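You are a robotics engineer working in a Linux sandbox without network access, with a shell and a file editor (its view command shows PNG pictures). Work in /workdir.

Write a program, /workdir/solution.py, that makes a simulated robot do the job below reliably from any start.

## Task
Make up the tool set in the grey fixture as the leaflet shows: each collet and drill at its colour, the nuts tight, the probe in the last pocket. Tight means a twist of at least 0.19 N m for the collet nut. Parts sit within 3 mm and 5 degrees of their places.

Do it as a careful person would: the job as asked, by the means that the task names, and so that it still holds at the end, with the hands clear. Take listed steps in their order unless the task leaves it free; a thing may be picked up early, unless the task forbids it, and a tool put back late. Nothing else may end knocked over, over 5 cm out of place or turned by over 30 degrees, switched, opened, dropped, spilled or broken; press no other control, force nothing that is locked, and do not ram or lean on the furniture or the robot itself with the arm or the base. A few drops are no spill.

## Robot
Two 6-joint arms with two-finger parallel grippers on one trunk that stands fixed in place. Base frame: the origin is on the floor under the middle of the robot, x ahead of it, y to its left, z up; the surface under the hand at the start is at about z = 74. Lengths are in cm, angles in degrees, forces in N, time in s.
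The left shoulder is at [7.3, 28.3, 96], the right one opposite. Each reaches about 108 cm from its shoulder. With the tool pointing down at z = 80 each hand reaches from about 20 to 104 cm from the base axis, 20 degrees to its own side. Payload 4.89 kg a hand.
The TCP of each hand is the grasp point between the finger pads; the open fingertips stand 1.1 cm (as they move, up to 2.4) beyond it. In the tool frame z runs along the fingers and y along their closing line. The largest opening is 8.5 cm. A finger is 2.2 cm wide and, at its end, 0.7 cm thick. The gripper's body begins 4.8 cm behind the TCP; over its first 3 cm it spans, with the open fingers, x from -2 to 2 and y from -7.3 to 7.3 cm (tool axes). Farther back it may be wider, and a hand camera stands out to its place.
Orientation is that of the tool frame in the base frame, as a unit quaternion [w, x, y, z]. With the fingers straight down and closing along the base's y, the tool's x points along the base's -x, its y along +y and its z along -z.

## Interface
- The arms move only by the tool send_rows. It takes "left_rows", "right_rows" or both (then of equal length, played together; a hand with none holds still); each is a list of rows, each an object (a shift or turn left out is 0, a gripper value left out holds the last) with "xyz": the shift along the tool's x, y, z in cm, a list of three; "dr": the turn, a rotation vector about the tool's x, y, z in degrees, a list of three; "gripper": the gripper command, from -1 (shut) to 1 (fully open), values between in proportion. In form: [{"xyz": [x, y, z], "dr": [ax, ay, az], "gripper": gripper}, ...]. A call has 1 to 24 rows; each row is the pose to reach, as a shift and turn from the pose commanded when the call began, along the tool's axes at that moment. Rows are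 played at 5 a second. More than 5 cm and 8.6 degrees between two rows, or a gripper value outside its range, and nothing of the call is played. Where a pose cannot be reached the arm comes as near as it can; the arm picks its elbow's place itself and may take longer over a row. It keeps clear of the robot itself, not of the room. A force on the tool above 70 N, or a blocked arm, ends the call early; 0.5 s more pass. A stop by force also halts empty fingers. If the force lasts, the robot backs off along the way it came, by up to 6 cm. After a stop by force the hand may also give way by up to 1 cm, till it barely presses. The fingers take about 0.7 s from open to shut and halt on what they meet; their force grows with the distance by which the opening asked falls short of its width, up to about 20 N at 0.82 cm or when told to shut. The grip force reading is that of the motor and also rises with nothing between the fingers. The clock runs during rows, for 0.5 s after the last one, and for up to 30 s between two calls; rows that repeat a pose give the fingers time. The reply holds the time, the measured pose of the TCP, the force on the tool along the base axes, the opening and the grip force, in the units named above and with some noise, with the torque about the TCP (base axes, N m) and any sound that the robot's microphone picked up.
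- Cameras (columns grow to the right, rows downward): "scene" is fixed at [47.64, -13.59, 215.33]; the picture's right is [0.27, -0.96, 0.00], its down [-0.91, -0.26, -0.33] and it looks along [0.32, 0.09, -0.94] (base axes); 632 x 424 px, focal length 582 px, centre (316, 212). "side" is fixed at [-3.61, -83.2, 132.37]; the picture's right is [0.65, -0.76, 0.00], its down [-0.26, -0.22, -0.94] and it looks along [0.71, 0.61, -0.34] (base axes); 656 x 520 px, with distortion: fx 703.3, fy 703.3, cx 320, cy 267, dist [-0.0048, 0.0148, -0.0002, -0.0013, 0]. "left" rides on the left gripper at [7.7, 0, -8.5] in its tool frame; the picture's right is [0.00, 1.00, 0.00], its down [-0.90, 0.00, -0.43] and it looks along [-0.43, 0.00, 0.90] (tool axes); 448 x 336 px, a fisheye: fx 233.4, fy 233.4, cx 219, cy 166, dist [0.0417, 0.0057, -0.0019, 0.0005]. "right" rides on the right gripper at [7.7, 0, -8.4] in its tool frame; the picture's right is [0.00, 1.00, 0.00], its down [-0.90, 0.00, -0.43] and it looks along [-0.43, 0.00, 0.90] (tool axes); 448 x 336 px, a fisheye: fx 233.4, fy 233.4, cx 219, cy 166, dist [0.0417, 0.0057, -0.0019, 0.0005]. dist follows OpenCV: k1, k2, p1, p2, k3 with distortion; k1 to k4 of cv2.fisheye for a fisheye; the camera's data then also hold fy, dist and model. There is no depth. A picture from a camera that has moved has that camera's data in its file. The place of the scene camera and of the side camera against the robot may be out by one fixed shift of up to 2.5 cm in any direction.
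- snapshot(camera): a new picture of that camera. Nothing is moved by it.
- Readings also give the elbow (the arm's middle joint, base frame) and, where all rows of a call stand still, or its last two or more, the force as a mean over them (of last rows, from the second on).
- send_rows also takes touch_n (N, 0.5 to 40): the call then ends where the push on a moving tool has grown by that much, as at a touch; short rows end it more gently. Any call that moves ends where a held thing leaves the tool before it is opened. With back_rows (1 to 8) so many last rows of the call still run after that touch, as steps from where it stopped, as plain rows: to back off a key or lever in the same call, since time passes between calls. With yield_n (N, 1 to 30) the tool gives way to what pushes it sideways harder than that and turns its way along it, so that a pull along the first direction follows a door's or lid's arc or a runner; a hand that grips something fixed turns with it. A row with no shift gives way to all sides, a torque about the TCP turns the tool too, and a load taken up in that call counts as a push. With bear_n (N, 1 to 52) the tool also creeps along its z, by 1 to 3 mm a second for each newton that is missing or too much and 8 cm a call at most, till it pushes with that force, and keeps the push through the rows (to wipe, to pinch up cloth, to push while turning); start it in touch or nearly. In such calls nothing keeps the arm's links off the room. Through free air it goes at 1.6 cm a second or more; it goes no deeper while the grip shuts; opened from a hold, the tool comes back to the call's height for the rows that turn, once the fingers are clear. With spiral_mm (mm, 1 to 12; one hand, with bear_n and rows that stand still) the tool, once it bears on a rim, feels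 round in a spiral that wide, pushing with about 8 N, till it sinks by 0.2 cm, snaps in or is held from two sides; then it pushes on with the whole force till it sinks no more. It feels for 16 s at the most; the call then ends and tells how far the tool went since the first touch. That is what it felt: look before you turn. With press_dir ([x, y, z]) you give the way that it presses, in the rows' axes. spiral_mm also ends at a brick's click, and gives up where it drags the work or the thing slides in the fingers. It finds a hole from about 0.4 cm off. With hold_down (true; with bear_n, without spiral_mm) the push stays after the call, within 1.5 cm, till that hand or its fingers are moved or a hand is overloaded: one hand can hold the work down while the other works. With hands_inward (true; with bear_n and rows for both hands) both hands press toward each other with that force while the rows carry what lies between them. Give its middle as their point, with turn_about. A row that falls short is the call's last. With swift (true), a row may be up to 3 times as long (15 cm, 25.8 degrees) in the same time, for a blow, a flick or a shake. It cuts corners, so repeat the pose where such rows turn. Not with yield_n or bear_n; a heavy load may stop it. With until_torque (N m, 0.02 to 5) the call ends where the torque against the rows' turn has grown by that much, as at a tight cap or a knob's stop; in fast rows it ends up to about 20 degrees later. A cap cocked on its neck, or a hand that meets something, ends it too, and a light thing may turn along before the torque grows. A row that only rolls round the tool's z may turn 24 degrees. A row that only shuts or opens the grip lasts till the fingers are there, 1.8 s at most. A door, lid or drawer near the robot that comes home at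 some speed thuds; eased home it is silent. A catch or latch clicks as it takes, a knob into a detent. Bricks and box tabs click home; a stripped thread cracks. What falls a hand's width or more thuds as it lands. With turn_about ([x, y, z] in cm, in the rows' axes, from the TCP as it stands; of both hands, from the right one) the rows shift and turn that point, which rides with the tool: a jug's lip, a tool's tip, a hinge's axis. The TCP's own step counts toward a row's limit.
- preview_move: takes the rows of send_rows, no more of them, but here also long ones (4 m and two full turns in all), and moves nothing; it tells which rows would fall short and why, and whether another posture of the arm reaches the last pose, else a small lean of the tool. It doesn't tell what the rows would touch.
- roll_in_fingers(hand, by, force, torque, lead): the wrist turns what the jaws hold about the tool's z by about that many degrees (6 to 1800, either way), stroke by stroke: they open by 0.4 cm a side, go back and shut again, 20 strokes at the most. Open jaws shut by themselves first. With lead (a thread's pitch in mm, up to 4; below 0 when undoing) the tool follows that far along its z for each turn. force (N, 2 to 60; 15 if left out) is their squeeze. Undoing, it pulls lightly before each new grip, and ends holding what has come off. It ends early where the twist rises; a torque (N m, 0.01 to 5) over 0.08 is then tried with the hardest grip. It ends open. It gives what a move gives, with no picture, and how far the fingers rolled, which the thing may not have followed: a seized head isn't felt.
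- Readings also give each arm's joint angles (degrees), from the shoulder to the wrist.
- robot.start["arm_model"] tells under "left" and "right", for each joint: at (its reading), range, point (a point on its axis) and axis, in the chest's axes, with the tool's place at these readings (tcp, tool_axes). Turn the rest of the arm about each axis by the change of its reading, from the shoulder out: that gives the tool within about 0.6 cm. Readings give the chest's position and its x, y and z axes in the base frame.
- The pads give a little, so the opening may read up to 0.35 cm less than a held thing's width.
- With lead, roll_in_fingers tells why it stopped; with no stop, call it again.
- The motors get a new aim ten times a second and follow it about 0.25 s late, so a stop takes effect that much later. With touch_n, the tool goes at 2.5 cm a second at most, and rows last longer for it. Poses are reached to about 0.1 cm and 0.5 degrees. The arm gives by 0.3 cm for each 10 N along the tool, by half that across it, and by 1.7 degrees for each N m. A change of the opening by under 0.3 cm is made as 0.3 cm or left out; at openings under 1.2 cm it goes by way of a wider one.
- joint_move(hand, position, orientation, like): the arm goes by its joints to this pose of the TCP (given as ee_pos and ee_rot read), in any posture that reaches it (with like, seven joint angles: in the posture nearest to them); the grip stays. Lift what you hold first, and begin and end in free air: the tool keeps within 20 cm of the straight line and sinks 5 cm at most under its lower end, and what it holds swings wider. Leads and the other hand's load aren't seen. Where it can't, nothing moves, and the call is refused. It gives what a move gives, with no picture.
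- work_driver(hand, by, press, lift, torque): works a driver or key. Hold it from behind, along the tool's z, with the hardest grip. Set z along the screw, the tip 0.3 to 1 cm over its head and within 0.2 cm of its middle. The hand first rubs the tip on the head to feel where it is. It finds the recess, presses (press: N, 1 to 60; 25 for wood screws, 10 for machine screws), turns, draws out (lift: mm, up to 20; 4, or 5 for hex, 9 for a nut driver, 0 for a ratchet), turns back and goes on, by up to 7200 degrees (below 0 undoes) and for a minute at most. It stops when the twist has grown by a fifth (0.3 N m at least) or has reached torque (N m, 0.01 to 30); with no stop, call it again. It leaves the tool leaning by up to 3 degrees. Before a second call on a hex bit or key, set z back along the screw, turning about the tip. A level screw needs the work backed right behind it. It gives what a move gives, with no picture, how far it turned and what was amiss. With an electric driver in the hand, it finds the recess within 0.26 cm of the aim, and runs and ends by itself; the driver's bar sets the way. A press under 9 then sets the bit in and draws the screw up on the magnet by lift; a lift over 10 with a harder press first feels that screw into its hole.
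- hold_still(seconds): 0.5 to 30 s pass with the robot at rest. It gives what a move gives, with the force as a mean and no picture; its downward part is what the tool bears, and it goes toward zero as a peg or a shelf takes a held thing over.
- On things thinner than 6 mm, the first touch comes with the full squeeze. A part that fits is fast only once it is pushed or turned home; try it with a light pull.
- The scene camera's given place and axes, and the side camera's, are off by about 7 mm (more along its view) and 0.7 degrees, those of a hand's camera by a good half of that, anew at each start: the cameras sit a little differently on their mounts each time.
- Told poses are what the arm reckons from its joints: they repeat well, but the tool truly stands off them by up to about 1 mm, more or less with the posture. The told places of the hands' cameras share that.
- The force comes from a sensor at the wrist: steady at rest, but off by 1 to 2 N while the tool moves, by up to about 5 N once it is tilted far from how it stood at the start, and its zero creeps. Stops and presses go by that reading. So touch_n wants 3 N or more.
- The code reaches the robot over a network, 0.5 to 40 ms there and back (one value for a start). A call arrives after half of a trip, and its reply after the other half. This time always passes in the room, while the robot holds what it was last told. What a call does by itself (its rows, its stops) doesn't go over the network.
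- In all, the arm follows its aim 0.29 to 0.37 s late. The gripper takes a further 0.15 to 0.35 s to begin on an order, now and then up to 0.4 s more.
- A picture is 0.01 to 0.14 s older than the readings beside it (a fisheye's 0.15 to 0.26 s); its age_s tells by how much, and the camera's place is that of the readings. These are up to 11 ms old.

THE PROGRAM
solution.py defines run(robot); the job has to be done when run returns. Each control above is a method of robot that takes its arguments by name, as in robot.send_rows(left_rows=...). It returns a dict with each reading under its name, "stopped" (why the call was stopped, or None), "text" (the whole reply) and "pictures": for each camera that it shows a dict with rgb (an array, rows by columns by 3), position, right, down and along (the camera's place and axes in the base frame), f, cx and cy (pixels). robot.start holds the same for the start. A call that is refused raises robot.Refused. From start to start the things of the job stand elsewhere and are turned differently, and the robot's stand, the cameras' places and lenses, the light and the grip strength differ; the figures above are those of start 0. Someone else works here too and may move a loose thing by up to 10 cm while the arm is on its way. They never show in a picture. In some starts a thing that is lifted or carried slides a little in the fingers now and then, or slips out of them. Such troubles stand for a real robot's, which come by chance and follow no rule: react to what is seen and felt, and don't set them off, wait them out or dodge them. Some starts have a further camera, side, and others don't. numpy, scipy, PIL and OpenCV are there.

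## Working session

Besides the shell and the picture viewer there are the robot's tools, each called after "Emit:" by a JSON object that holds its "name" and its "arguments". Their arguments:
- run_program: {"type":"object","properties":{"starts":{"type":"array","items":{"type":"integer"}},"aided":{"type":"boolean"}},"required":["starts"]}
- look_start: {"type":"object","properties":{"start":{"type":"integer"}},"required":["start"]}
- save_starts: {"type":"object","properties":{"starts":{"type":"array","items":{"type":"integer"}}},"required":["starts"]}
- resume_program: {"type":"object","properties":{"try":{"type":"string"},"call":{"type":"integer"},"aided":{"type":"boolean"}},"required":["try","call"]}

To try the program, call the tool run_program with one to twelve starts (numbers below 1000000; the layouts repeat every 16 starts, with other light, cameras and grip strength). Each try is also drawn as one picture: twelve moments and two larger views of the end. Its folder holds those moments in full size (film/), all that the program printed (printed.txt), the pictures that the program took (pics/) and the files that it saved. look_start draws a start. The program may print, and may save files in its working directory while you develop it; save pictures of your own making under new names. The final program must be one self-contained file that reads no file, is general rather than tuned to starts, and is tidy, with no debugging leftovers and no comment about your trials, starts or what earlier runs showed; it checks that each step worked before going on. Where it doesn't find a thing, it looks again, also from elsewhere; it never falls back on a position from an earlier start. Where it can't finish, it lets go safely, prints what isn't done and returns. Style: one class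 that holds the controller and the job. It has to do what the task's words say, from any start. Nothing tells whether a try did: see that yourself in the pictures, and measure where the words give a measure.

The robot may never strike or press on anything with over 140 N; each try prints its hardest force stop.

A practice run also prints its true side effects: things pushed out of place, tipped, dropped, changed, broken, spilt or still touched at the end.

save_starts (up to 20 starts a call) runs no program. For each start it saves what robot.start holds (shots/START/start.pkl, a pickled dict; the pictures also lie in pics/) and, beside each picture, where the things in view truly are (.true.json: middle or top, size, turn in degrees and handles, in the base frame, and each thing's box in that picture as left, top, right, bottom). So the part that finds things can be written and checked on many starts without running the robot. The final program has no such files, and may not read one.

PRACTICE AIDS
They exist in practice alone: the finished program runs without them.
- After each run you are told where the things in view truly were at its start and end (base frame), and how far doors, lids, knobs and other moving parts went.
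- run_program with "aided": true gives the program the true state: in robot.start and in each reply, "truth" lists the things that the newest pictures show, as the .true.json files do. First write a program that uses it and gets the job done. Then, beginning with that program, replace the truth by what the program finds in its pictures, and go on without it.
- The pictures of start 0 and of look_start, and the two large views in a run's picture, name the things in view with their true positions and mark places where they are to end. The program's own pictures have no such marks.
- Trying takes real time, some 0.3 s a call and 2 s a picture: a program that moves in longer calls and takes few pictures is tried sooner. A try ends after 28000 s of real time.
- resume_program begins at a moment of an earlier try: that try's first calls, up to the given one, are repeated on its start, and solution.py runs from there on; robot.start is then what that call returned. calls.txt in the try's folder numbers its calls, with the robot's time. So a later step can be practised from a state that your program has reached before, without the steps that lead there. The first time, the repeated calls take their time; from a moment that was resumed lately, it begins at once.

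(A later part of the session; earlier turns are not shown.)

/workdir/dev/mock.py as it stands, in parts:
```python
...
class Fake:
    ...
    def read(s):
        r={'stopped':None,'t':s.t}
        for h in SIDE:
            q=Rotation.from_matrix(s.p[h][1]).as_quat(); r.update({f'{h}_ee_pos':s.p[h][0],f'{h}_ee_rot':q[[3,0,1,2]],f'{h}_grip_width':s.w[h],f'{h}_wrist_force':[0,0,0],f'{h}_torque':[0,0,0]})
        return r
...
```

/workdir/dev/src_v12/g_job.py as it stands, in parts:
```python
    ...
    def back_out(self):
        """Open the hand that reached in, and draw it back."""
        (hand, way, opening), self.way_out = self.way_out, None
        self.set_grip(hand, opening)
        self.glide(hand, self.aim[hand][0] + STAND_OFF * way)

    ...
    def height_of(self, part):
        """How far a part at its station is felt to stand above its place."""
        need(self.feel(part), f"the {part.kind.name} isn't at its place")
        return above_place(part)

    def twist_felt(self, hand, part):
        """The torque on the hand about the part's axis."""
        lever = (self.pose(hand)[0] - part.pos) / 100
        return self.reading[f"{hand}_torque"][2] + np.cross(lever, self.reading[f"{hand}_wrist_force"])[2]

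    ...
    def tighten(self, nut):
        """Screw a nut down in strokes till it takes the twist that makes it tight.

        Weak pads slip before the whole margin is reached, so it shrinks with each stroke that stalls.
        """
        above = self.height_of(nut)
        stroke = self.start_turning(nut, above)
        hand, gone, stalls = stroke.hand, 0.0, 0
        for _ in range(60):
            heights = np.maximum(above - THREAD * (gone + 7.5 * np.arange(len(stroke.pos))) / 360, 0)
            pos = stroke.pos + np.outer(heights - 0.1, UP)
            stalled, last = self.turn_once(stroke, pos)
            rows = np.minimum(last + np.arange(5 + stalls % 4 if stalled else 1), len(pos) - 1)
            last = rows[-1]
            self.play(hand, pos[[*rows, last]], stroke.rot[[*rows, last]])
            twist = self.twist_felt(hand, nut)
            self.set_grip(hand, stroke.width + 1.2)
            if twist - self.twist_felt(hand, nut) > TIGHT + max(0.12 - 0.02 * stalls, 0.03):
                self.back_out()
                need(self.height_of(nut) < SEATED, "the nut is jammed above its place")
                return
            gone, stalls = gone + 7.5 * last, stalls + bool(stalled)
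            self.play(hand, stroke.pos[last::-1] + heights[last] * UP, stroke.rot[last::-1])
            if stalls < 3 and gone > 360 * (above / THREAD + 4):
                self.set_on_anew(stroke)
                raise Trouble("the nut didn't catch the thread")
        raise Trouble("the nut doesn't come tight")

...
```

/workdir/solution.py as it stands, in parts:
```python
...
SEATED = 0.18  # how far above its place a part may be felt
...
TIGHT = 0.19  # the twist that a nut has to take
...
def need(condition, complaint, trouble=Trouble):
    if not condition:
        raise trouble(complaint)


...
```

```bash
cd /workdir/dev; python3 - <<'E'
p='src/g_job.py'; s=open(p).read()
a='''            if twist - self.twist_felt(hand, nut) > TIGHT + max(0.12 - 0.02 * stalls, 0.03):
                self.back_out()
                need(self.height_of(nut) < SEATED, "the nut is jammed above its place")
                return
'''
b='''            twist -= self.twist_felt(hand, nut)
            if twist > TIGHT + max(0.12 - 0.02 * stalls, 0.03):
                self.back_out()
                need(self.height_of(nut) < SEATED, "the nut is jammed above its place")
                print(f"The nut is tight: it took {twist:.2f} N m.")
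                return
'''
assert a in s; open(p,'w').write(s.replace(a,b))
E
cp src/g_job.py src_v12/; ./mk.sh; md5sum ../solution.py
```

```text
2067 /workdir/solution.py
f1cafafbf4e0e33aced76231f80ed88c  ../solution.py
```

Emit:
{"name": "run_program", "arguments": {"starts": [127,128,130,131,134,135]}}

```text
start 127: the program ran to its end; ended at 2535 s after 1025 calls; force stops 0; side effects: none; picture: runs/038_start127/film.png
truly, at the start (base frame, cm): collet holder middle [68.1, 35.0, 76.2], turned -132.0 degrees; red-topped collet middle [77.2, 19.9, 75.7], turned 173.0 degrees; red-banded drill middle [82.2, -1.2, 79.0], turned -84.0 degrees; collet holder middle [84.7, 50.9, 76.2], turned 1.0 degrees; blue-topped collet middle [87.5, 30.4, 75.7], turned -117.0 degrees; blue-banded drill middle [83.3, -11.2, 79.2], turned -84.0 degrees; collet holder middle [77.9, 49.4, 80.2], turned -104.0 degrees; green-topped collet middle [87.9, 9.6, 75.7], turned -162.0 degrees; green-banded drill middle [81.7, 3.7, 79.5], turned -84.0 degrees; collet holder middle [73.8, -21.5, 76.2], turned -127.0 degrees; yellow-topped collet middle [88.3, 17.8, 75.7], turned 31.0 degrees; yellow-banded drill middle [82.7, -6.2, 79.7], turned -84.0 degrees; setting probe middle [103.8, -24.8, 76.1], turned -125.0 degrees; collet nut middle [71.2, 21.1, 75.1], turned -108.0 degrees; collet nut middle [71.5, 11.7, 75.1], turned 103.0 degrees; collet nut middle [73.7, 3.4, 75.1], turned 67.0 degrees
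truly, at the end (base frame, cm): collet holder middle [95.0, 14.9, 81.0], turned -92.0 degrees; red-topped collet middle [95.0, 23.0, 86.5], turned 177.0 degrees; red-banded drill middle [95.0, 23.0, 88.0], turned -98.0 degrees; collet holder middle [95.0, -1.1, 81.0], turned -92.0 degrees; blue-topped collet middle [95.0, 14.9, 86.5], turned -160.0 degrees; blue-banded drill middle [95.0, 14.9, 88.2], turned -107.0 degrees; collet holder middle [95.0, 23.0, 81.0], turned 88.0 degrees; green-topped collet middle [95.0, 7.0, 86.5], turned -167.0 degrees; green-banded drill middle [95.1, 7.0, 88.5], turned -100.0 degrees; collet holder middle [95.0, 7.0, 81.0], turned -92.0 degrees; yellow-topped collet middle [94.9, -1.1, 86.5], turned 21.0 degrees; yellow-banded drill middle [95.0, -1.1, 88.7], turned -77.0 degrees; setting probe middle [95.0, -9.0, 84.1], turned -89.0 degrees; collet nut middle [95.0, 23.0, 87.3], turned -109.0 degrees; collet nut middle [95.0, 15.0, 87.3], turned 110.0 degrees; collet nut middle [95.0, 7.0, 87.3], turned 87.0 degrees
The nut is tight: it took 0.47 N m.
The nut is tight: it took 0.56 N m.
The nut is tight: it took 0.34 N m.
The nut is tight: it took 0.80 N m.

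start 128: the program ran to its end; ended at 2419 s after 940 calls; force stops 0; side effects: none; picture: runs/038_start128/film.png
truly, at the start (base frame, cm): collet holder middle [106.5, 30.6, 76.2], turned 78.0 degrees; red-topped collet middle [77.4, 5.5, 76.2], turned -90.0 degrees; red-banded drill middle [77.5, -13.3, 79.0], turned -92.0 degrees; collet holder middle [94.4, 23.9, 76.3], turned -75.0 degrees; blue-topped collet middle [81.7, 19.1, 75.7], turned -152.0 degrees; blue-banded drill middle [77.0, -23.3, 79.2], turned -92.0 degrees; collet holder middle [87.5, 41.2, 76.2], turned -91.0 degrees; green-topped collet middle [72.5, -1.9, 75.1], turned -97.0 degrees; green-banded drill middle [77.7, -8.3, 79.5], turned -92.0 degrees; collet holder middle [88.2, -27.1, 76.2], turned -1.0 degrees; yellow-topped collet middle [83.4, 4.8, 75.7], turned 6.0 degrees; yellow-banded drill middle [77.3, -18.3, 79.7], turned -92.0 degrees; setting probe middle [103.5, -37.5, 76.1], turned 57.0 degrees; collet nut middle [68.1, 13.6, 75.1], turned 124.0 degrees; collet nut middle [68.0, 3.1, 75.1], turned -85.0 degrees; collet nut middle [70.0, -9.2, 75.1], turned -86.0 degrees
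truly, at the end (base frame, cm): collet holder middle [90.0, -11.0, 81.0], turned 88.0 degrees; red-topped collet middle [90.0, 13.0, 86.5], turned -80.0 degrees; red-banded drill middle [90.0, 13.0, 88.0], turned -55.0 degrees; collet holder middle [90.0, 5.1, 81.0], turned 88.0 degrees; blue-topped collet middle [90.0, 5.1, 86.5], turned -165.0 degrees; blue-banded drill middle [90.0, 5.1, 88.2], turned -76.0 degrees; collet holder middle [90.0, 13.0, 81.0], turned -92.0 degrees; green-topped collet middle [90.0, -3.0, 86.6], turned 29.0 degrees; green-banded drill middle [90.0, -3.1, 88.5], turned -86.0 degrees; collet holder middle [90.0, -3.0, 81.0], turned -91.0 degrees; yellow-topped collet middle [90.0, -11.0, 86.5], turned -17.0 degrees; yellow-banded drill middle [90.1, -11.0, 88.7], turned -86.0 degrees; setting probe middle [90.0, -19.0, 84.1], turned -91.0 degrees; collet nut middle [90.0, 13.0, 87.3], turned 123.0 degrees; collet nut middle [90.0, 5.1, 87.3], turned -71.0 degrees; collet nut middle [90.0, -3.0, 87.3], turned -110.0 degrees
The nut is tight: it took 0.41 N m.
The nut is tight: it took 0.34 N m.
The nut is tight: it took 0.40 N m.
The nut is tight: it took 0.40 N m.

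start 130: the program ran to its end; ended at 2270 s after 893 calls; force stops 0; side effects: none; picture: runs/038_start130/film.png
truly, at the start (base frame, cm): collet holder middle [83.3, 35.0, 76.2], turned 154.0 degrees; red-topped collet middle [82.8, -0.8, 75.7], turned 139.0 degrees; red-banded drill middle [79.7, -20.8, 79.0], turned -100.0 degrees; collet holder middle [63.4, 22.5, 76.2], turned -117.0 degrees; blue-topped collet middle [79.1, 17.5, 75.7], turned 76.0 degrees; blue-banded drill middle [77.9, -30.6, 79.2], turned -100.0 degrees; collet holder middle [90.4, 17.1, 76.2], turned 162.0 degrees; green-topped collet middle [79.0, -8.7, 75.7], turned 107.0 degrees; green-banded drill middle [80.6, -15.9, 79.5], turned -100.0 degrees; collet holder middle [78.2, -52.0, 76.2], turned 44.0 degrees; yellow-topped collet middle [84.3, 4.6, 75.7], turned 152.0 degrees; yellow-banded drill middle [78.8, -25.7, 79.7], turned -100.0 degrees; setting probe middle [96.5, -41.2, 76.1], turned -93.0 degrees; collet nut middle [68.2, 3.5, 75.1], turned 6.0 degrees; collet nut middle [66.9, -4.6, 75.1], turned -46.0 degrees; collet nut middle [70.1, -14.3, 75.1], turned -71.0 degrees
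truly, at the end (base frame, cm): collet holder middle [90.0, 8.0, 81.0], turned -92.0 degrees; red-topped collet middle [90.0, 8.0, 86.5], turned 131.0 degrees; red-banded drill middle [90.0, 8.0, 88.0], turned -130.0 degrees; collet holder middle [90.0, -0.1, 81.0], turned -92.0 degrees; blue-topped collet middle [90.0, -0.1, 86.5], turned 42.0 degrees; blue-banded drill middle [90.0, -0.1, 88.2], turned -78.0 degrees; collet holder middle [90.0, -16.0, 81.0], turned -92.0 degrees; green-topped collet middle [90.0, -7.9, 86.5], turned 107.0 degrees; green-banded drill middle [90.0, -7.9, 88.5], turned -94.0 degrees; collet holder middle [90.0, -7.9, 81.0], turned -92.0 degrees; yellow-topped collet middle [90.0, -16.1, 86.5], turned 167.0 degrees; yellow-banded drill middle [90.1, -16.1, 88.7], turned -102.0 degrees; setting probe middle [90.0, -24.0, 84.1], turned -89.0 degrees; collet nut middle [90.0, 8.0, 87.3], turned 13.0 degrees; collet nut middle [90.0, -0.1, 87.3], turned -24.0 degrees; collet nut middle [90.0, -7.9, 87.3], turned -86.0 degrees
The nut is tight: it took 0.35 N m.
The nut is tight: it took 0.27 N m.
The nut is tight: it took 0.36 N m.
The nut is tight: it took 0.34 N m.

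start 131: the program ran to its end; ended at 2452 s after 988 calls; force stops 0; side effects: none; picture: runs/038_start131/film.png
truly, at the start (base frame, cm): collet holder middle [74.4, -1.8, 76.2], turned 179.0 degrees; red-topped collet middle [87.2, -15.2, 75.7], turned -35.0 degrees; red-banded drill middle [82.5, -38.0, 79.0], turned -90.0 degrees; collet holder middle [83.4, 19.0, 76.2], turned -28.0 degrees; blue-topped collet middle [87.9, -4.4, 75.7], turned 30.0 degrees; blue-banded drill middle [82.5, -48.0, 79.2], turned -90.0 degrees; collet holder middle [103.2, -19.1, 76.2], turned 54.0 degrees; green-topped collet middle [78.4, -18.2, 75.7], turned -1.0 degrees; green-banded drill middle [82.5, -33.0, 79.5], turned -90.0 degrees; collet holder middle [76.7, -49.2, 76.2], turned 24.0 degrees; yellow-topped collet middle [77.9, -7.6, 75.7], turned -60.0 degrees; yellow-banded drill middle [82.5, -43.0, 79.7], turned -90.0 degrees; setting probe middle [83.4, -54.0, 76.6], turned -96.0 degrees; collet nut middle [71.6, -9.2, 75.1], turned 55.0 degrees; collet nut middle [66.9, -31.3, 75.1], turned -48.0 degrees; collet nut middle [76.0, -34.0, 75.1], turned -100.0 degrees
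truly, at the end (base frame, cm): collet holder middle [95.0, -12.0, 81.0], turned -92.0 degrees; red-topped collet middle [95.0, -12.0, 86.5], turned -32.0 degrees; red-banded drill middle [95.0, -12.0, 88.0], turned -77.0 degrees; collet holder middle [95.0, -28.1, 81.0], turned -92.0 degrees; blue-topped collet middle [95.0, -20.1, 86.5], turned 14.0 degrees; blue-banded drill middle [95.0, -20.1, 88.2], turned -76.0 degrees; collet holder middle [95.0, -36.0, 81.0], turned -92.0 degrees; green-topped collet middle [95.0, -28.1, 86.5], turned -7.0 degrees; green-banded drill middle [95.0, -28.1, 88.5], turned -90.0 degrees; collet holder middle [95.0, -20.1, 81.0], turned -92.0 degrees; yellow-topped collet middle [95.0, -36.1, 86.5], turned -72.0 degrees; yellow-banded drill middle [94.9, -36.1, 88.7], turned -90.0 degrees; setting probe middle [95.0, -44.1, 84.1], turned -88.0 degrees; collet nut middle [95.0, -12.0, 87.3], turned 34.0 degrees; collet nut middle [95.0, -28.1, 87.3], turned -64.0 degrees; collet nut middle [95.0, -20.1, 87.3], turned -116.0 degrees
The nut is tight: it took 0.34 N m.
The nut is tight: it took 0.53 N m.
The nut is tight: it took 0.55 N m.
The nut is tight: it took 0.74 N m.

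start 134: the program ran to its end; ended at 2487 s after 995 calls; force stops 0; side effects: none; picture: runs/038_start134/film.png
truly, at the start (base frame, cm): collet holder middle [69.4, 41.5, 76.2], turned 61.0 degrees; red-topped collet middle [80.9, 3.6, 75.7], turned 12.0 degrees; red-banded drill middle [77.8, -14.2, 79.0], turned -102.0 degrees; collet holder middle [101.8, 39.1, 76.2], turned -26.0 degrees; blue-topped collet middle [81.8, 17.5, 75.7], turned 104.0 degrees; blue-banded drill middle [75.7, -24.0, 79.2], turned -102.0 degrees; collet holder middle [82.4, 38.1, 76.0], turned 177.0 degrees; green-topped collet middle [75.2, 3.6, 76.2], turned -92.0 degrees; green-banded drill middle [78.9, -9.3, 79.5], turned -102.0 degrees; collet holder middle [71.1, -44.5, 76.2], turned 36.0 degrees; yellow-topped collet middle [70.9, 14.0, 75.1], turned -71.0 degrees; yellow-banded drill middle [76.8, -19.1, 79.7], turned -102.0 degrees; setting probe middle [95.8, -28.1, 76.2], turned 61.0 degrees; collet nut middle [66.3, 11.7, 75.1], turned -23.0 degrees; collet nut middle [66.2, 3.4, 75.1], turned 111.0 degrees; collet nut middle [65.5, -6.7, 75.1], turned 43.0 degrees
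truly, at the end (base frame, cm): collet holder middle [90.0, 12.9, 81.0], turned -92.0 degrees; red-topped collet middle [90.0, 12.9, 86.5], turned 22.0 degrees; red-banded drill middle [90.0, 12.9, 88.0], turned -111.0 degrees; collet holder middle [90.0, -11.0, 81.0], turned 88.0 degrees; blue-topped collet middle [90.0, 5.0, 86.5], turned 99.0 degrees; blue-banded drill middle [90.0, 5.0, 88.2], turned -88.0 degrees; collet holder middle [90.0, 5.0, 81.0], turned -92.0 degrees; green-topped collet middle [90.0, -3.0, 86.6], turned -100.0 degrees; green-banded drill middle [89.9, -3.1, 88.5], turned -90.0 degrees; collet holder middle [90.0, -3.0, 81.0], turned -92.0 degrees; yellow-topped collet middle [90.0, -11.0, 86.5], turned 177.0 degrees; yellow-banded drill middle [90.0, -11.0, 88.7], turned -97.0 degrees; setting probe middle [90.0, -19.0, 84.1], turned 92.0 degrees; collet nut middle [90.0, 12.9, 87.3], turned -17.0 degrees; collet nut middle [90.0, 5.0, 87.3], turned 127.0 degrees; collet nut middle [90.0, -3.0, 87.3], turned 6.0 degrees
Mishap: the holder slipped out.
The nut is tight: it took 0.78 N m.
The nut is tight: it took 0.54 N m.
The nut is tight: it took 0.40 N m.
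Mishap: the nut isn't where it was.
The nut is tight: it took 0.87 N m.

start 135: the program ran to its end; ended at 2867 s after 1094 calls; force stops 0; side effects: none; picture: runs/038_start135/film.png
truly, at the start (base frame, cm): collet holder middle [91.5, 17.7, 76.2], turned -19.0 degrees; red-topped collet middle [84.2, 7.1, 75.7], turned 120.0 degrees; red-banded drill middle [78.5, -18.8, 79.0], turned -90.0 degrees; collet holder middle [71.3, 18.4, 76.2], turned -26.0 degrees; blue-topped collet middle [81.4, 13.2, 75.7], turned 13.0 degrees; blue-banded drill middle [78.5, -28.8, 79.2], turned -90.0 degrees; collet holder middle [94.9, 32.0, 76.2], turned -58.0 degrees; green-topped collet middle [83.5, -5.3, 75.7], turned -70.0 degrees; green-banded drill middle [78.5, -13.8, 79.5], turned -90.0 degrees; collet holder middle [100.4, -37.9, 76.1], turned 137.0 degrees; yellow-topped collet middle [72.7, 9.0, 75.7], turned 152.0 degrees; yellow-banded drill middle [78.5, -23.9, 79.7], turned -90.0 degrees; setting probe middle [90.9, -32.0, 76.2], turned 89.0 degrees; collet nut middle [66.5, 9.1, 75.1], turned -62.0 degrees; collet nut middle [69.1, -4.7, 75.1], turned -46.0 degrees; collet nut middle [68.8, -12.8, 75.1], turned -90.0 degrees
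truly, at the end (base frame, cm): collet holder middle [90.0, -7.9, 81.0], turned -92.0 degrees; red-topped collet middle [90.0, 8.0, 86.5], turned 95.0 degrees; red-banded drill middle [90.0, 7.9, 88.0], turned -60.0 degrees; collet holder middle [90.0, 8.0, 81.0], turned -92.0 degrees; blue-topped collet middle [90.0, -0.1, 86.5], turned 11.0 degrees; blue-banded drill middle [90.0, -0.1, 88.2], turned -70.0 degrees; collet holder middle [90.0, -15.9, 81.0], turned 88.0 degrees; green-topped collet middle [90.0, -7.9, 86.5], turned -95.0 degrees; green-banded drill middle [90.0, -7.9, 88.5], turned -85.0 degrees; collet holder middle [90.0, -0.1, 81.0], turned -92.0 degrees; yellow-topped collet middle [90.0, -16.0, 86.5], turned 125.0 degrees; yellow-banded drill middle [90.0, -16.0, 88.7], turned -90.0 degrees; setting probe middle [90.0, -24.0, 84.1], turned -91.0 degrees; collet nut middle [90.0, 8.0, 87.3], turned -57.0 degrees; collet nut middle [90.0, -0.1, 87.3], turned -43.0 degrees; collet nut middle [90.0, -7.9, 87.3], turned -106.0 degrees
Mishap: the holder didn't come up.
The nut is tight: it took 0.33 N m.
The nut is tight: it took 0.34 N m.
The nut is tight: it took 0.37 N m.
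The nut is tight: it took 0.44 N m.
```

Emit:
{"name": "run_program", "arguments": {"starts": [137,139,140,141,145,148]}}

```text
start 137: the program ran to its end; ended at 2904 s after 1191 calls; force stops 0; side effects: none; picture: runs/039_start137/film.png
truly, at the start (base frame, cm): collet holder middle [67.9, 15.6, 76.2], turned -103.0 degrees; red-topped collet middle [82.6, 2.6, 75.7], turned 173.0 degrees; red-banded drill middle [76.1, -15.0, 79.0], turned -88.0 degrees; collet holder middle [72.4, 37.0, 76.2], turned 9.0 degrees; blue-topped collet middle [82.7, 8.7, 75.7], turned 65.0 degrees; blue-banded drill middle [76.4, -25.0, 79.2], turned -88.0 degrees; collet holder middle [101.5, 26.0, 76.2], turned 169.0 degrees; green-topped collet middle [82.8, -4.8, 75.7], turned -164.0 degrees; green-banded drill middle [75.9, -10.0, 79.5], turned -88.0 degrees; collet holder middle [99.4, -36.3, 76.2], turned -31.0 degrees; yellow-topped collet middle [76.1, 9.2, 76.2], turned -84.0 degrees; yellow-banded drill middle [76.2, -20.0, 79.7], turned -88.0 degrees; setting probe middle [90.9, -49.6, 76.1], turned -161.0 degrees; collet nut middle [64.4, 2.4, 75.1], turned -85.0 degrees; collet nut middle [69.0, -3.5, 75.1], turned -90.0 degrees; collet nut middle [68.4, -12.5, 75.1], turned 64.0 degrees
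truly, at the end (base frame, cm): collet holder middle [90.0, 7.9, 81.0], turned -92.0 degrees; red-topped collet middle [90.0, 7.9, 86.5], turned 180.0 degrees; red-banded drill middle [90.0, 7.9, 88.0], turned -61.0 degrees; collet holder middle [90.0, -7.9, 81.0], turned 88.0 degrees; blue-topped collet middle [90.0, -0.1, 86.5], turned 85.0 degrees; blue-banded drill middle [90.0, -0.1, 88.2], turned -63.0 degrees; collet holder middle [90.0, -0.1, 81.0], turned -92.0 degrees; green-topped collet middle [90.0, -7.9, 86.5], turned -157.0 degrees; green-banded drill middle [90.0, -7.9, 88.5], turned -81.0 degrees; collet holder middle [90.0, -15.9, 81.0], turned -92.0 degrees; yellow-topped collet middle [90.0, -16.0, 86.5], turned -110.0 degrees; yellow-banded drill middle [90.0, -16.0, 88.7], turned -90.0 degrees; setting probe middle [90.0, -24.0, 84.1], turned -89.0 degrees; collet nut middle [90.0, 7.9, 87.3], turned -75.0 degrees; collet nut middle [90.0, -7.9, 87.3], turned -69.0 degrees; collet nut middle [90.0, -0.1, 87.3], turned 88.0 degrees
Mishap: the holder slipped out.
Mishap: the nut isn't where it was.
The nut is tight: it took 0.31 N m.
The nut is tight: it took 0.39 N m.
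The nut is tight: it took 0.37 N m.
Mishap: the nut didn't come up.
The nut is tight: it took 0.45 N m.
Mishap: the probe slipped out.

start 139: the program ran to its end; ended at 2755 s after 1106 calls; force stops 0; side effects: none; picture: runs/039_start139/film.png
truly, at the start (base frame, cm): collet holder middle [99.2, 37.9, 76.2], turned -46.0 degrees; red-topped collet middle [76.1, -4.2, 75.7], turned 29.0 degrees; red-banded drill middle [76.6, -16.6, 79.0], turned -86.0 degrees; collet holder middle [66.9, 31.4, 76.2], turned -138.0 degrees; blue-topped collet middle [70.3, 12.1, 75.7], turned -144.0 degrees; blue-banded drill middle [77.2, -26.6, 79.2], turned -86.0 degrees; collet holder middle [85.1, 40.0, 76.2], turned 176.0 degrees; green-topped collet middle [83.0, 4.4, 75.7], turned 154.0 degrees; green-banded drill middle [76.3, -11.6, 79.5], turned -86.0 degrees; collet holder middle [81.4, -45.3, 76.2], turned -59.0 degrees; yellow-topped collet middle [81.7, 17.3, 75.7], turned 8.0 degrees; yellow-banded drill middle [76.9, -21.6, 79.7], turned -86.0 degrees; setting probe middle [91.1, -27.3, 76.1], turned -2.0 degrees; collet nut middle [66.7, 19.2, 75.1], turned -155.0 degrees; collet nut middle [67.0, 1.8, 75.1], turned -90.0 degrees; collet nut middle [68.8, -8.4, 75.1], turned 177.0 degrees
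truly, at the end (base frame, cm): collet holder middle [90.0, -10.9, 81.0], turned -92.0 degrees; red-topped collet middle [90.0, 12.9, 86.5], turned 25.0 degrees; red-banded drill middle [90.0, 12.9, 88.0], turned -56.0 degrees; collet holder middle [90.0, 4.9, 81.0], turned -92.0 degrees; blue-topped collet middle [90.0, 4.9, 86.5], turned -155.0 degrees; blue-banded drill middle [90.0, 4.9, 88.2], turned -73.0 degrees; collet holder middle [90.0, 12.9, 81.0], turned -92.0 degrees; green-topped collet middle [90.0, -3.0, 86.5], turned 146.0 degrees; green-banded drill middle [90.0, -2.9, 88.5], turned -79.0 degrees; collet holder middle [90.0, -3.0, 81.0], turned -91.0 degrees; yellow-topped collet middle [90.0, -10.9, 86.5], turned -17.0 degrees; yellow-banded drill middle [90.0, -10.9, 88.7], turned -64.0 degrees; setting probe middle [90.0, -19.0, 84.1], turned -88.0 degrees; collet nut middle [90.0, 12.9, 87.3], turned -155.0 degrees; collet nut middle [90.0, 4.9, 87.3], turned -78.0 degrees; collet nut middle [90.0, -3.0, 87.3], turned 154.0 degrees
The nut is tight: it took 0.39 N m.
The nut is tight: it took 0.33 N m.
The nut is tight: it took 0.25 N m.
The nut is tight: it took 0.37 N m.
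Mishap: the probe can't be put down as it is held.

start 140: the program ran to its end; ended at 2840 s after 1109 calls; force stops 0; side effects: none; picture: runs/039_start140/film.png
truly, at the start (base frame, cm): collet holder middle [84.4, 39.6, 76.2], turned -34.0 degrees; red-topped collet middle [66.3, 0.6, 75.7], turned 31.0 degrees; red-banded drill middle [77.5, -13.0, 79.0], turned -90.0 degrees; collet holder middle [101.6, 31.2, 76.2], turned 53.0 degrees; blue-topped collet middle [83.9, 21.9, 75.7], turned 136.0 degrees; blue-banded drill middle [77.5, -23.0, 79.2], turned -90.0 degrees; collet holder middle [65.1, 27.3, 76.2], turned -149.0 degrees; green-topped collet middle [83.1, 1.5, 75.7], turned 91.0 degrees; green-banded drill middle [77.5, -8.0, 79.5], turned -90.0 degrees; collet holder middle [68.0, -44.2, 76.2], turned 174.0 degrees; yellow-topped collet middle [77.5, 12.0, 76.2], turned -90.0 degrees; yellow-banded drill middle [77.5, -18.0, 79.7], turned -90.0 degrees; setting probe middle [89.9, -27.9, 76.1], turned -11.0 degrees; collet nut middle [70.0, 14.1, 75.1], turned -116.0 degrees; collet nut middle [66.2, 6.7, 75.1], turned -150.0 degrees; collet nut middle [68.9, -9.2, 75.1], turned 10.0 degrees
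truly, at the end (base frame, cm): collet holder middle [90.0, -2.9, 81.0], turned -92.0 degrees; red-topped collet middle [90.0, 13.1, 86.5], turned 50.0 degrees; red-banded drill middle [90.0, 13.1, 88.0], turned -60.0 degrees; collet holder middle [90.0, -11.0, 81.0], turned -92.0 degrees; blue-topped collet middle [90.0, 5.0, 86.5], turned 21.0 degrees; blue-banded drill middle [90.0, 4.9, 88.2], turned -75.0 degrees; collet holder middle [90.0, 13.1, 81.0], turned -92.0 degrees; green-topped collet middle [90.0, -2.9, 86.5], turned 74.0 degrees; green-banded drill middle [90.0, -2.9, 88.5], turned -84.0 degrees; collet holder middle [90.0, 5.0, 81.0], turned -92.0 degrees; yellow-topped collet middle [90.0, -11.0, 86.5], turned -44.0 degrees; yellow-banded drill middle [90.0, -11.0, 88.7], turned -85.0 degrees; setting probe middle [90.0, -19.1, 84.1], turned -88.0 degrees; collet nut middle [90.0, 13.1, 87.3], turned -94.0 degrees; collet nut middle [90.0, 5.0, 87.3], turned -136.0 degrees; collet nut middle [90.0, -2.9, 87.3], turned 20.0 degrees
Mishap: the yellow collet slipped out.
The nut is tight: it took 0.33 N m.
The nut is tight: it took 0.49 N m.
Mishap: the fingers missed the nut.
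The nut is tight: it took 0.35 N m.
The nut is tight: it took 0.60 N m.

start 141: the program ran to its end; ended at 2962 s after 1223 calls; force stops 0; side effects: none; picture: runs/039_start141/film.png
truly, at the start (base frame, cm): collet holder middle [67.1, 38.4, 76.2], turned -69.0 degrees; red-topped collet middle [77.2, 18.5, 76.2], turned -89.0 degrees; red-banded drill middle [76.6, -4.8, 79.0], turned -97.0 degrees; collet holder middle [101.6, 23.6, 76.0], turned 81.0 degrees; blue-topped collet middle [70.7, 29.7, 75.7], turned -110.0 degrees; blue-banded drill middle [75.4, -14.7, 79.2], turned -97.0 degrees; collet holder middle [96.5, 45.1, 76.2], turned 105.0 degrees; green-topped collet middle [77.3, 13.5, 76.2], turned -89.0 degrees; green-banded drill middle [77.1, 0.2, 79.5], turned -97.0 degrees; collet holder middle [82.6, -37.9, 76.2], turned -127.0 degrees; yellow-topped collet middle [82.5, 19.4, 75.7], turned -3.0 degrees; yellow-banded drill middle [76.0, -9.7, 79.7], turned -97.0 degrees; setting probe middle [99.8, -27.9, 76.1], turned -117.0 degrees; collet nut middle [67.0, 23.0, 75.1], turned 80.0 degrees; collet nut middle [68.7, 13.8, 75.1], turned 67.0 degrees; collet nut middle [68.1, -1.2, 75.1], turned -56.0 degrees
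truly, at the end (base frame, cm): collet holder middle [90.0, 7.0, 81.0], turned -91.0 degrees; red-topped collet middle [90.0, 22.9, 86.5], turned -62.0 degrees; red-banded drill middle [90.0, 22.9, 88.0], turned -104.0 degrees; collet holder middle [90.0, -1.1, 81.0], turned 88.0 degrees; blue-topped collet middle [90.0, 15.1, 86.5], turned -121.0 degrees; blue-banded drill middle [90.0, 15.1, 88.2], turned -82.0 degrees; collet holder middle [90.0, 22.9, 81.0], turned -92.0 degrees; green-topped collet middle [90.0, 7.0, 86.5], turned -98.0 degrees; green-banded drill middle [97.2, -0.3, 74.5], turned 168.0 degrees; collet holder middle [90.0, 15.0, 81.0], turned -92.0 degrees; yellow-topped collet middle [90.0, -1.1, 86.5], turned -23.0 degrees; yellow-banded drill middle [90.0, -1.1, 88.7], turned -92.0 degrees; setting probe middle [90.0, -9.1, 84.1], turned -91.0 degrees; collet nut middle [90.0, 15.0, 87.3], turned 79.0 degrees; collet nut middle [90.0, 22.9, 87.3], turned 74.0 degrees; collet nut middle [90.0, -1.1, 87.3], turned -49.0 degrees
Mishap: the green drill isn't at its place.
Mishap: the fingers missed the green drill.
Mishap: no grip on the green drill.
Mishap: no grip on the green drill.
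The nut is tight: it took 0.57 N m.
The nut is tight: it took 0.37 N m.
The nut is tight: it took 0.25 N m.
Mishap: no grip on the green drill.
Mishap: no way to the green drill.
Mishap: no grip on the green drill.
Not done: the green drill at the green pocket.
Not done: the nut at the green pocket.

start 145: the program ran to its end; ended at 2525 s after 1007 calls; force stops 0; side effects: none; picture: runs/039_start145/film.png
truly, at the start (base frame, cm): collet holder middle [81.3, 44.5, 76.2], turned 10.0 degrees; red-topped collet middle [82.5, 12.0, 76.2], turned -90.0 degrees; red-banded drill middle [84.1, -7.5, 79.0], turned -87.0 degrees; collet holder middle [75.0, 25.6, 76.2], turned -67.0 degrees; blue-topped collet middle [86.8, 22.5, 75.7], turned 151.0 degrees; blue-banded drill middle [84.6, -17.5, 79.2], turned -87.0 degrees; collet holder middle [96.2, 27.7, 76.1], turned -112.0 degrees; green-topped collet middle [74.4, 0.2, 75.7], turned 112.0 degrees; green-banded drill middle [83.8, -2.5, 79.5], turned -87.0 degrees; collet holder middle [83.0, -42.1, 76.2], turned -20.0 degrees; yellow-topped collet middle [76.6, 6.2, 75.7], turned -112.0 degrees; yellow-banded drill middle [84.4, -12.5, 79.7], turned -87.0 degrees; setting probe middle [101.8, -39.3, 76.1], turned -116.0 degrees; collet nut middle [71.4, 16.8, 75.1], turned 173.0 degrees; collet nut middle [70.5, 5.7, 75.1], turned -84.0 degrees; collet nut middle [71.2, -6.2, 75.1], turned -94.0 degrees
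truly, at the end (base frame, cm): collet holder middle [95.0, -6.0, 81.0], turned 88.0 degrees; red-topped collet middle [95.0, 17.9, 86.5], turned -89.0 degrees; red-banded drill middle [95.0, 17.9, 88.0], turned -101.0 degrees; collet holder middle [95.0, 10.0, 81.0], turned -92.0 degrees; blue-topped collet middle [95.0, 10.0, 86.5], turned 141.0 degrees; blue-banded drill middle [95.0, 10.0, 88.2], turned -76.0 degrees; collet holder middle [95.0, 17.9, 81.0], turned 88.0 degrees; green-topped collet middle [95.0, 1.9, 86.5], turned 115.0 degrees; green-banded drill middle [95.0, 1.9, 88.5], turned -80.0 degrees; collet holder middle [95.0, 2.0, 81.0], turned -92.0 degrees; yellow-topped collet middle [95.0, -6.0, 86.5], turned -132.0 degrees; yellow-banded drill middle [95.0, -6.0, 88.7], turned -85.0 degrees; setting probe middle [95.0, -14.0, 84.1], turned -90.0 degrees; collet nut middle [95.0, 17.9, 87.3], turned 179.0 degrees; collet nut middle [95.0, 10.0, 87.3], turned -72.0 degrees; collet nut middle [95.0, 2.0, 87.3], turned -70.0 degrees
The nut is tight: it took 0.45 N m.
The nut is tight: it took 0.76 N m.
The nut is tight: it took 0.36 N m.
The nut is tight: it took 0.54 N m.

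start 148: the program ran to its end; ended at 2211 s after 897 calls; force stops 0; side effects: none; picture: runs/039_start148/film.png
truly, at the start (base frame, cm): collet holder middle [101.3, 21.0, 76.2], turned 83.0 degrees; red-topped collet middle [81.3, 10.5, 76.2], turned -84.0 degrees; red-banded drill middle [82.3, -10.7, 79.0], turned -89.0 degrees; collet holder middle [85.0, 39.1, 80.6], turned -179.0 degrees; blue-topped collet middle [79.2, 29.3, 75.7], turned -129.0 degrees; blue-banded drill middle [82.4, -20.7, 79.2], turned -89.0 degrees; collet holder middle [87.3, 51.2, 76.2], turned 72.0 degrees; green-topped collet middle [84.8, 0.6, 75.7], turned 177.0 degrees; green-banded drill middle [82.2, -5.7, 79.5], turned -89.0 degrees; collet holder middle [82.8, -42.2, 76.2], turned 0.0 degrees; yellow-topped collet middle [80.8, 15.4, 76.2], turned -84.0 degrees; yellow-banded drill middle [82.3, -15.7, 79.7], turned -89.0 degrees; setting probe middle [95.3, -24.2, 76.2], turned 86.0 degrees; collet nut middle [72.7, 19.7, 75.1], turned -68.0 degrees; collet nut middle [73.1, 8.5, 75.1], turned -139.0 degrees; collet nut middle [69.5, -1.6, 75.1], turned -17.0 degrees
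truly, at the end (base frame, cm): collet holder middle [95.0, 1.9, 81.0], turned -92.0 degrees; red-topped collet middle [95.0, 18.0, 86.5], turned -62.0 degrees; red-banded drill middle [95.0, 18.0, 88.0], turned -107.0 degrees; collet holder middle [95.0, 18.0, 81.0], turned 88.0 degrees; blue-topped collet middle [95.0, 10.0, 86.5], turned -144.0 degrees; blue-banded drill middle [95.0, 10.0, 88.3], turned -111.0 degrees; collet holder middle [95.0, 10.0, 81.0], turned -92.0 degrees; green-topped collet middle [95.0, 1.9, 86.5], turned -149.0 degrees; green-banded drill middle [95.0, 1.9, 88.5], turned -83.0 degrees; collet holder middle [95.0, -6.0, 81.0], turned -92.0 degrees; yellow-topped collet middle [95.0, -6.0, 86.5], turned -100.0 degrees; yellow-banded drill middle [95.0, -6.0, 88.7], turned -82.0 degrees; setting probe middle [95.0, -14.0, 84.1], turned -88.0 degrees; collet nut middle [95.0, 18.0, 87.3], turned -71.0 degrees; collet nut middle [95.0, 10.0, 87.3], turned -136.0 degrees; collet nut middle [95.0, -6.0, 87.3], turned -25.0 degrees
The nut is tight: it took 0.66 N m.
The nut is tight: it took 0.29 N m.
The nut is tight: it took 0.37 N m.
The nut is tight: it took 0.90 N m.
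```

```bash
cd /workdir/runs/039_start141; ls; head -3 calls.txt | cut -c1-250; grep -n "stop\|left the\|thud\|heard" calls.txt | cut -c1-170 | awk -F: '$1>380 && $1<760' | head -50
```

```text
calls.txt
film
film.png
pics
printed.txt
solution.py
1 3.0 s send_rows
2 6.2 s send_rows
3 6.3 s snapshot
```

View /workdir/runs/039_start141/film.png

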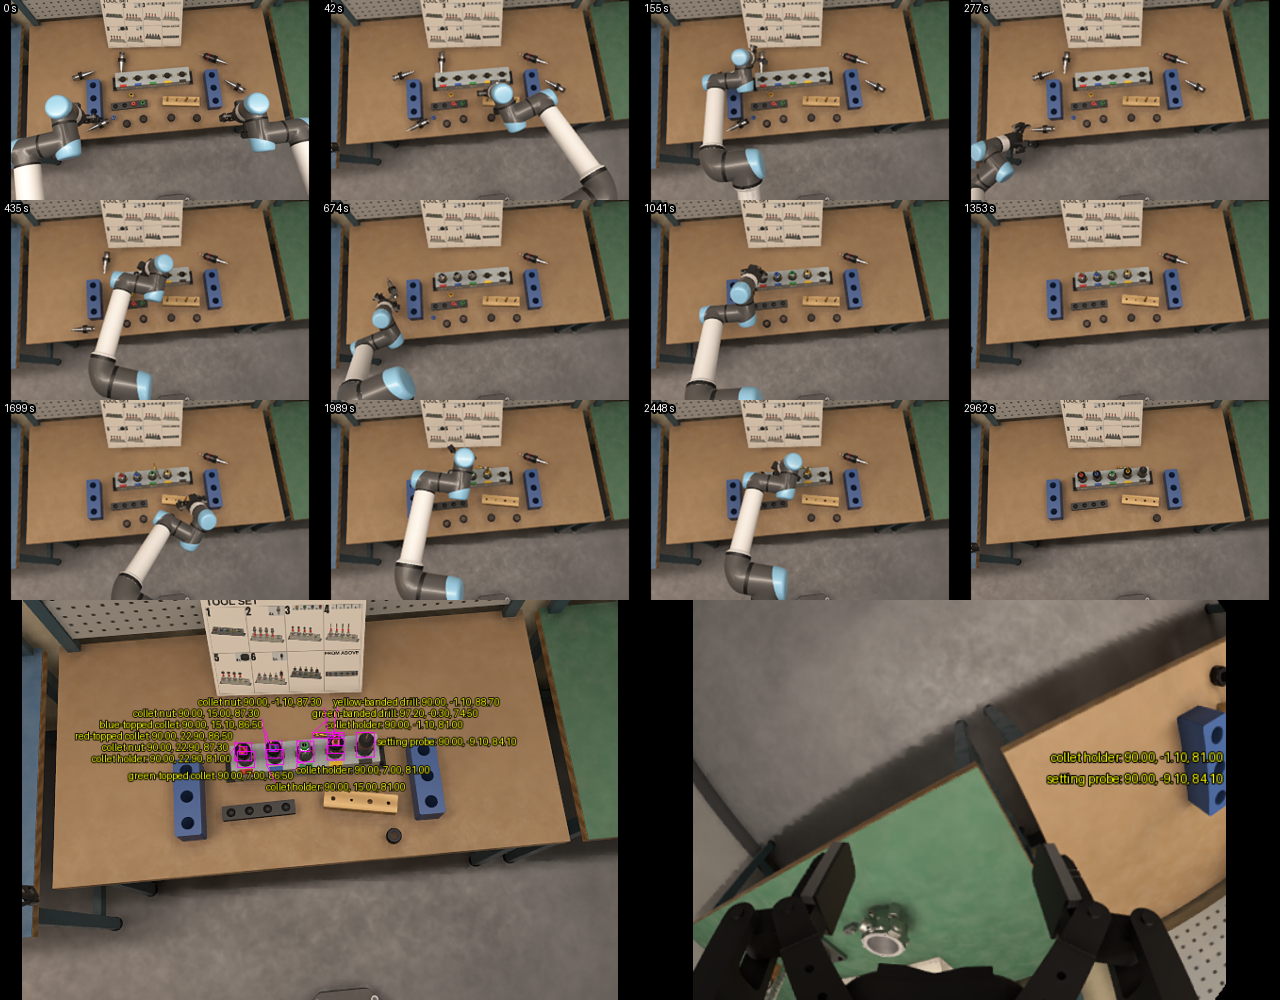

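```bash
cd /workdir/runs/039_start141; ls pics | grep png | sed 's/.png//' | awk -F_ '$1>430 && $1<680' | tr '\n' ' '; echo; awk '$1>=485 && $1<=545 {printf "%s:%s:%s ", $1,$2,substr($4,1,4)}' calls.txt
```

```text
432_left 435_left 442_left 455_right 457_right 461_right 464_right 467_right 473_right 484_right 488_right 491_right 493_right 496_right 502_right 504_right 508_right 512_right 516_right 520_right 525_right 529_right 533_right 537_right 541_right 545_right 549_right 553_right 557_right 561_right 565_right 570_right 574_right 578_right 582_right 586_right 605_left 607_left 609_left 611_left 613_left 615_left 617_left 619_left 624_right 626_right 628_right 630_right 632_right 634_right 636_right 638_right 641_right 643_right 645_right 649_left 651_left 653_left 655_left 657_left 659_left 662_left 664_left 668_left 
485:1233.8:snap 486:1235.5:send 487:1237.9:send 488:1239.3:send 489:1239.3:snap 490:1241.5:send 491:1243.9:send 492:1245.3:send 493:1245.3:snap 494:1247.6:send 495:1250.0:send 496:1251.4:send 497:1251.4:snap 498:1253.6:send 499:1255.9:send 500:1257.3:send 501:1257.4:snap 502:1259.6:send 503:1262.0:send 504:1263.4:send 505:1263.5:snap 506:1265.7:send 507:1268.1:send 508:1269.5:send 509:1269.5:snap 510:1271.4:send 511:1274.4:send 512:1276.0:send 513:1276.0:snap 514:1277.9:send 515:1280.9:send 516:1282.5:send 517:1282.5:snap 518:1284.7:send 519:1287.1:send 520:1288.5:send 521:1288.5:snap 522:1290.4:send 523:1293.3:send 524:1294.9:send 525:1295.0:snap 526:1297.2:send 527:1299.6:send 528:1301.0:send 529:1301.0:snap 530:1302.9:send 531:1305.3:send 532:1306.7:send 533:1306.7:snap 534:1308.9:send 535:1311.8:send 536:1313.4:send 537:1313.5:snap 538:1315.3:send 539:1319.9:send 540:1321.1:send 541:1322.9:send 542:1324.5:send 543:1326.4:send 544:1331.2:send 545:1332.8:send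 
```

```bash
cd /workdir/runs/039_start141; python3 - <<'E'
import cv2,numpy as np
n=['496_right','502_right','504_right','508_right','512_right','533_right','574_right','582_right','586_right','605_left','651_left','662_left']
ims=[cv2.putText(cv2.imread(f'pics/{k}.png'),k,(5,20),0,0.6,(0,255,255),2) for k in n]
cv2.imwrite('/workdir/v/a.png',np.vstack([np.hstack(ims[i:i+3]) for i in range(0,12,3)]))
E
awk '$1>=440 && $1<=486 {printf "%s:%s:%s ", $1,$2,substr($4,1,4)}' calls.txt
```

```text
440:1162.4:send 441:1162.4:snap 442:1163.3:send 443:1167.9:send 444:1168.0:snap 445:1172.0:send 446:1172.0:snap 447:1176.4:send 448:1179.3:send 449:1179.3:snap 450:1180.6:send 451:1183.6:send 452:1184.8:send 453:1186.5:send 454:1189.2:send 455:1189.2:snap 456:1191.9:send 457:1191.9:snap 458:1194.2:send 459:1196.6:send 460:1198.0:send 461:1198.0:snap 462:1200.2:send 463:1202.6:send 464:1204.0:send 465:1204.0:snap 466:1206.1:send 467:1208.5:send 468:1210.0:send 469:1210.0:snap 470:1212.0:send 471:1214.4:send 472:1215.8:send 473:1215.9:snap 474:1218.0:send 475:1220.4:send 476:1221.8:send 477:1221.8:snap 478:1224.0:send 479:1226.5:send 480:1227.9:send 481:1227.9:snap 482:1229.9:send 483:1232.3:send 484:1233.7:send 485:1233.8:snap 486:1235.5:send 
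```

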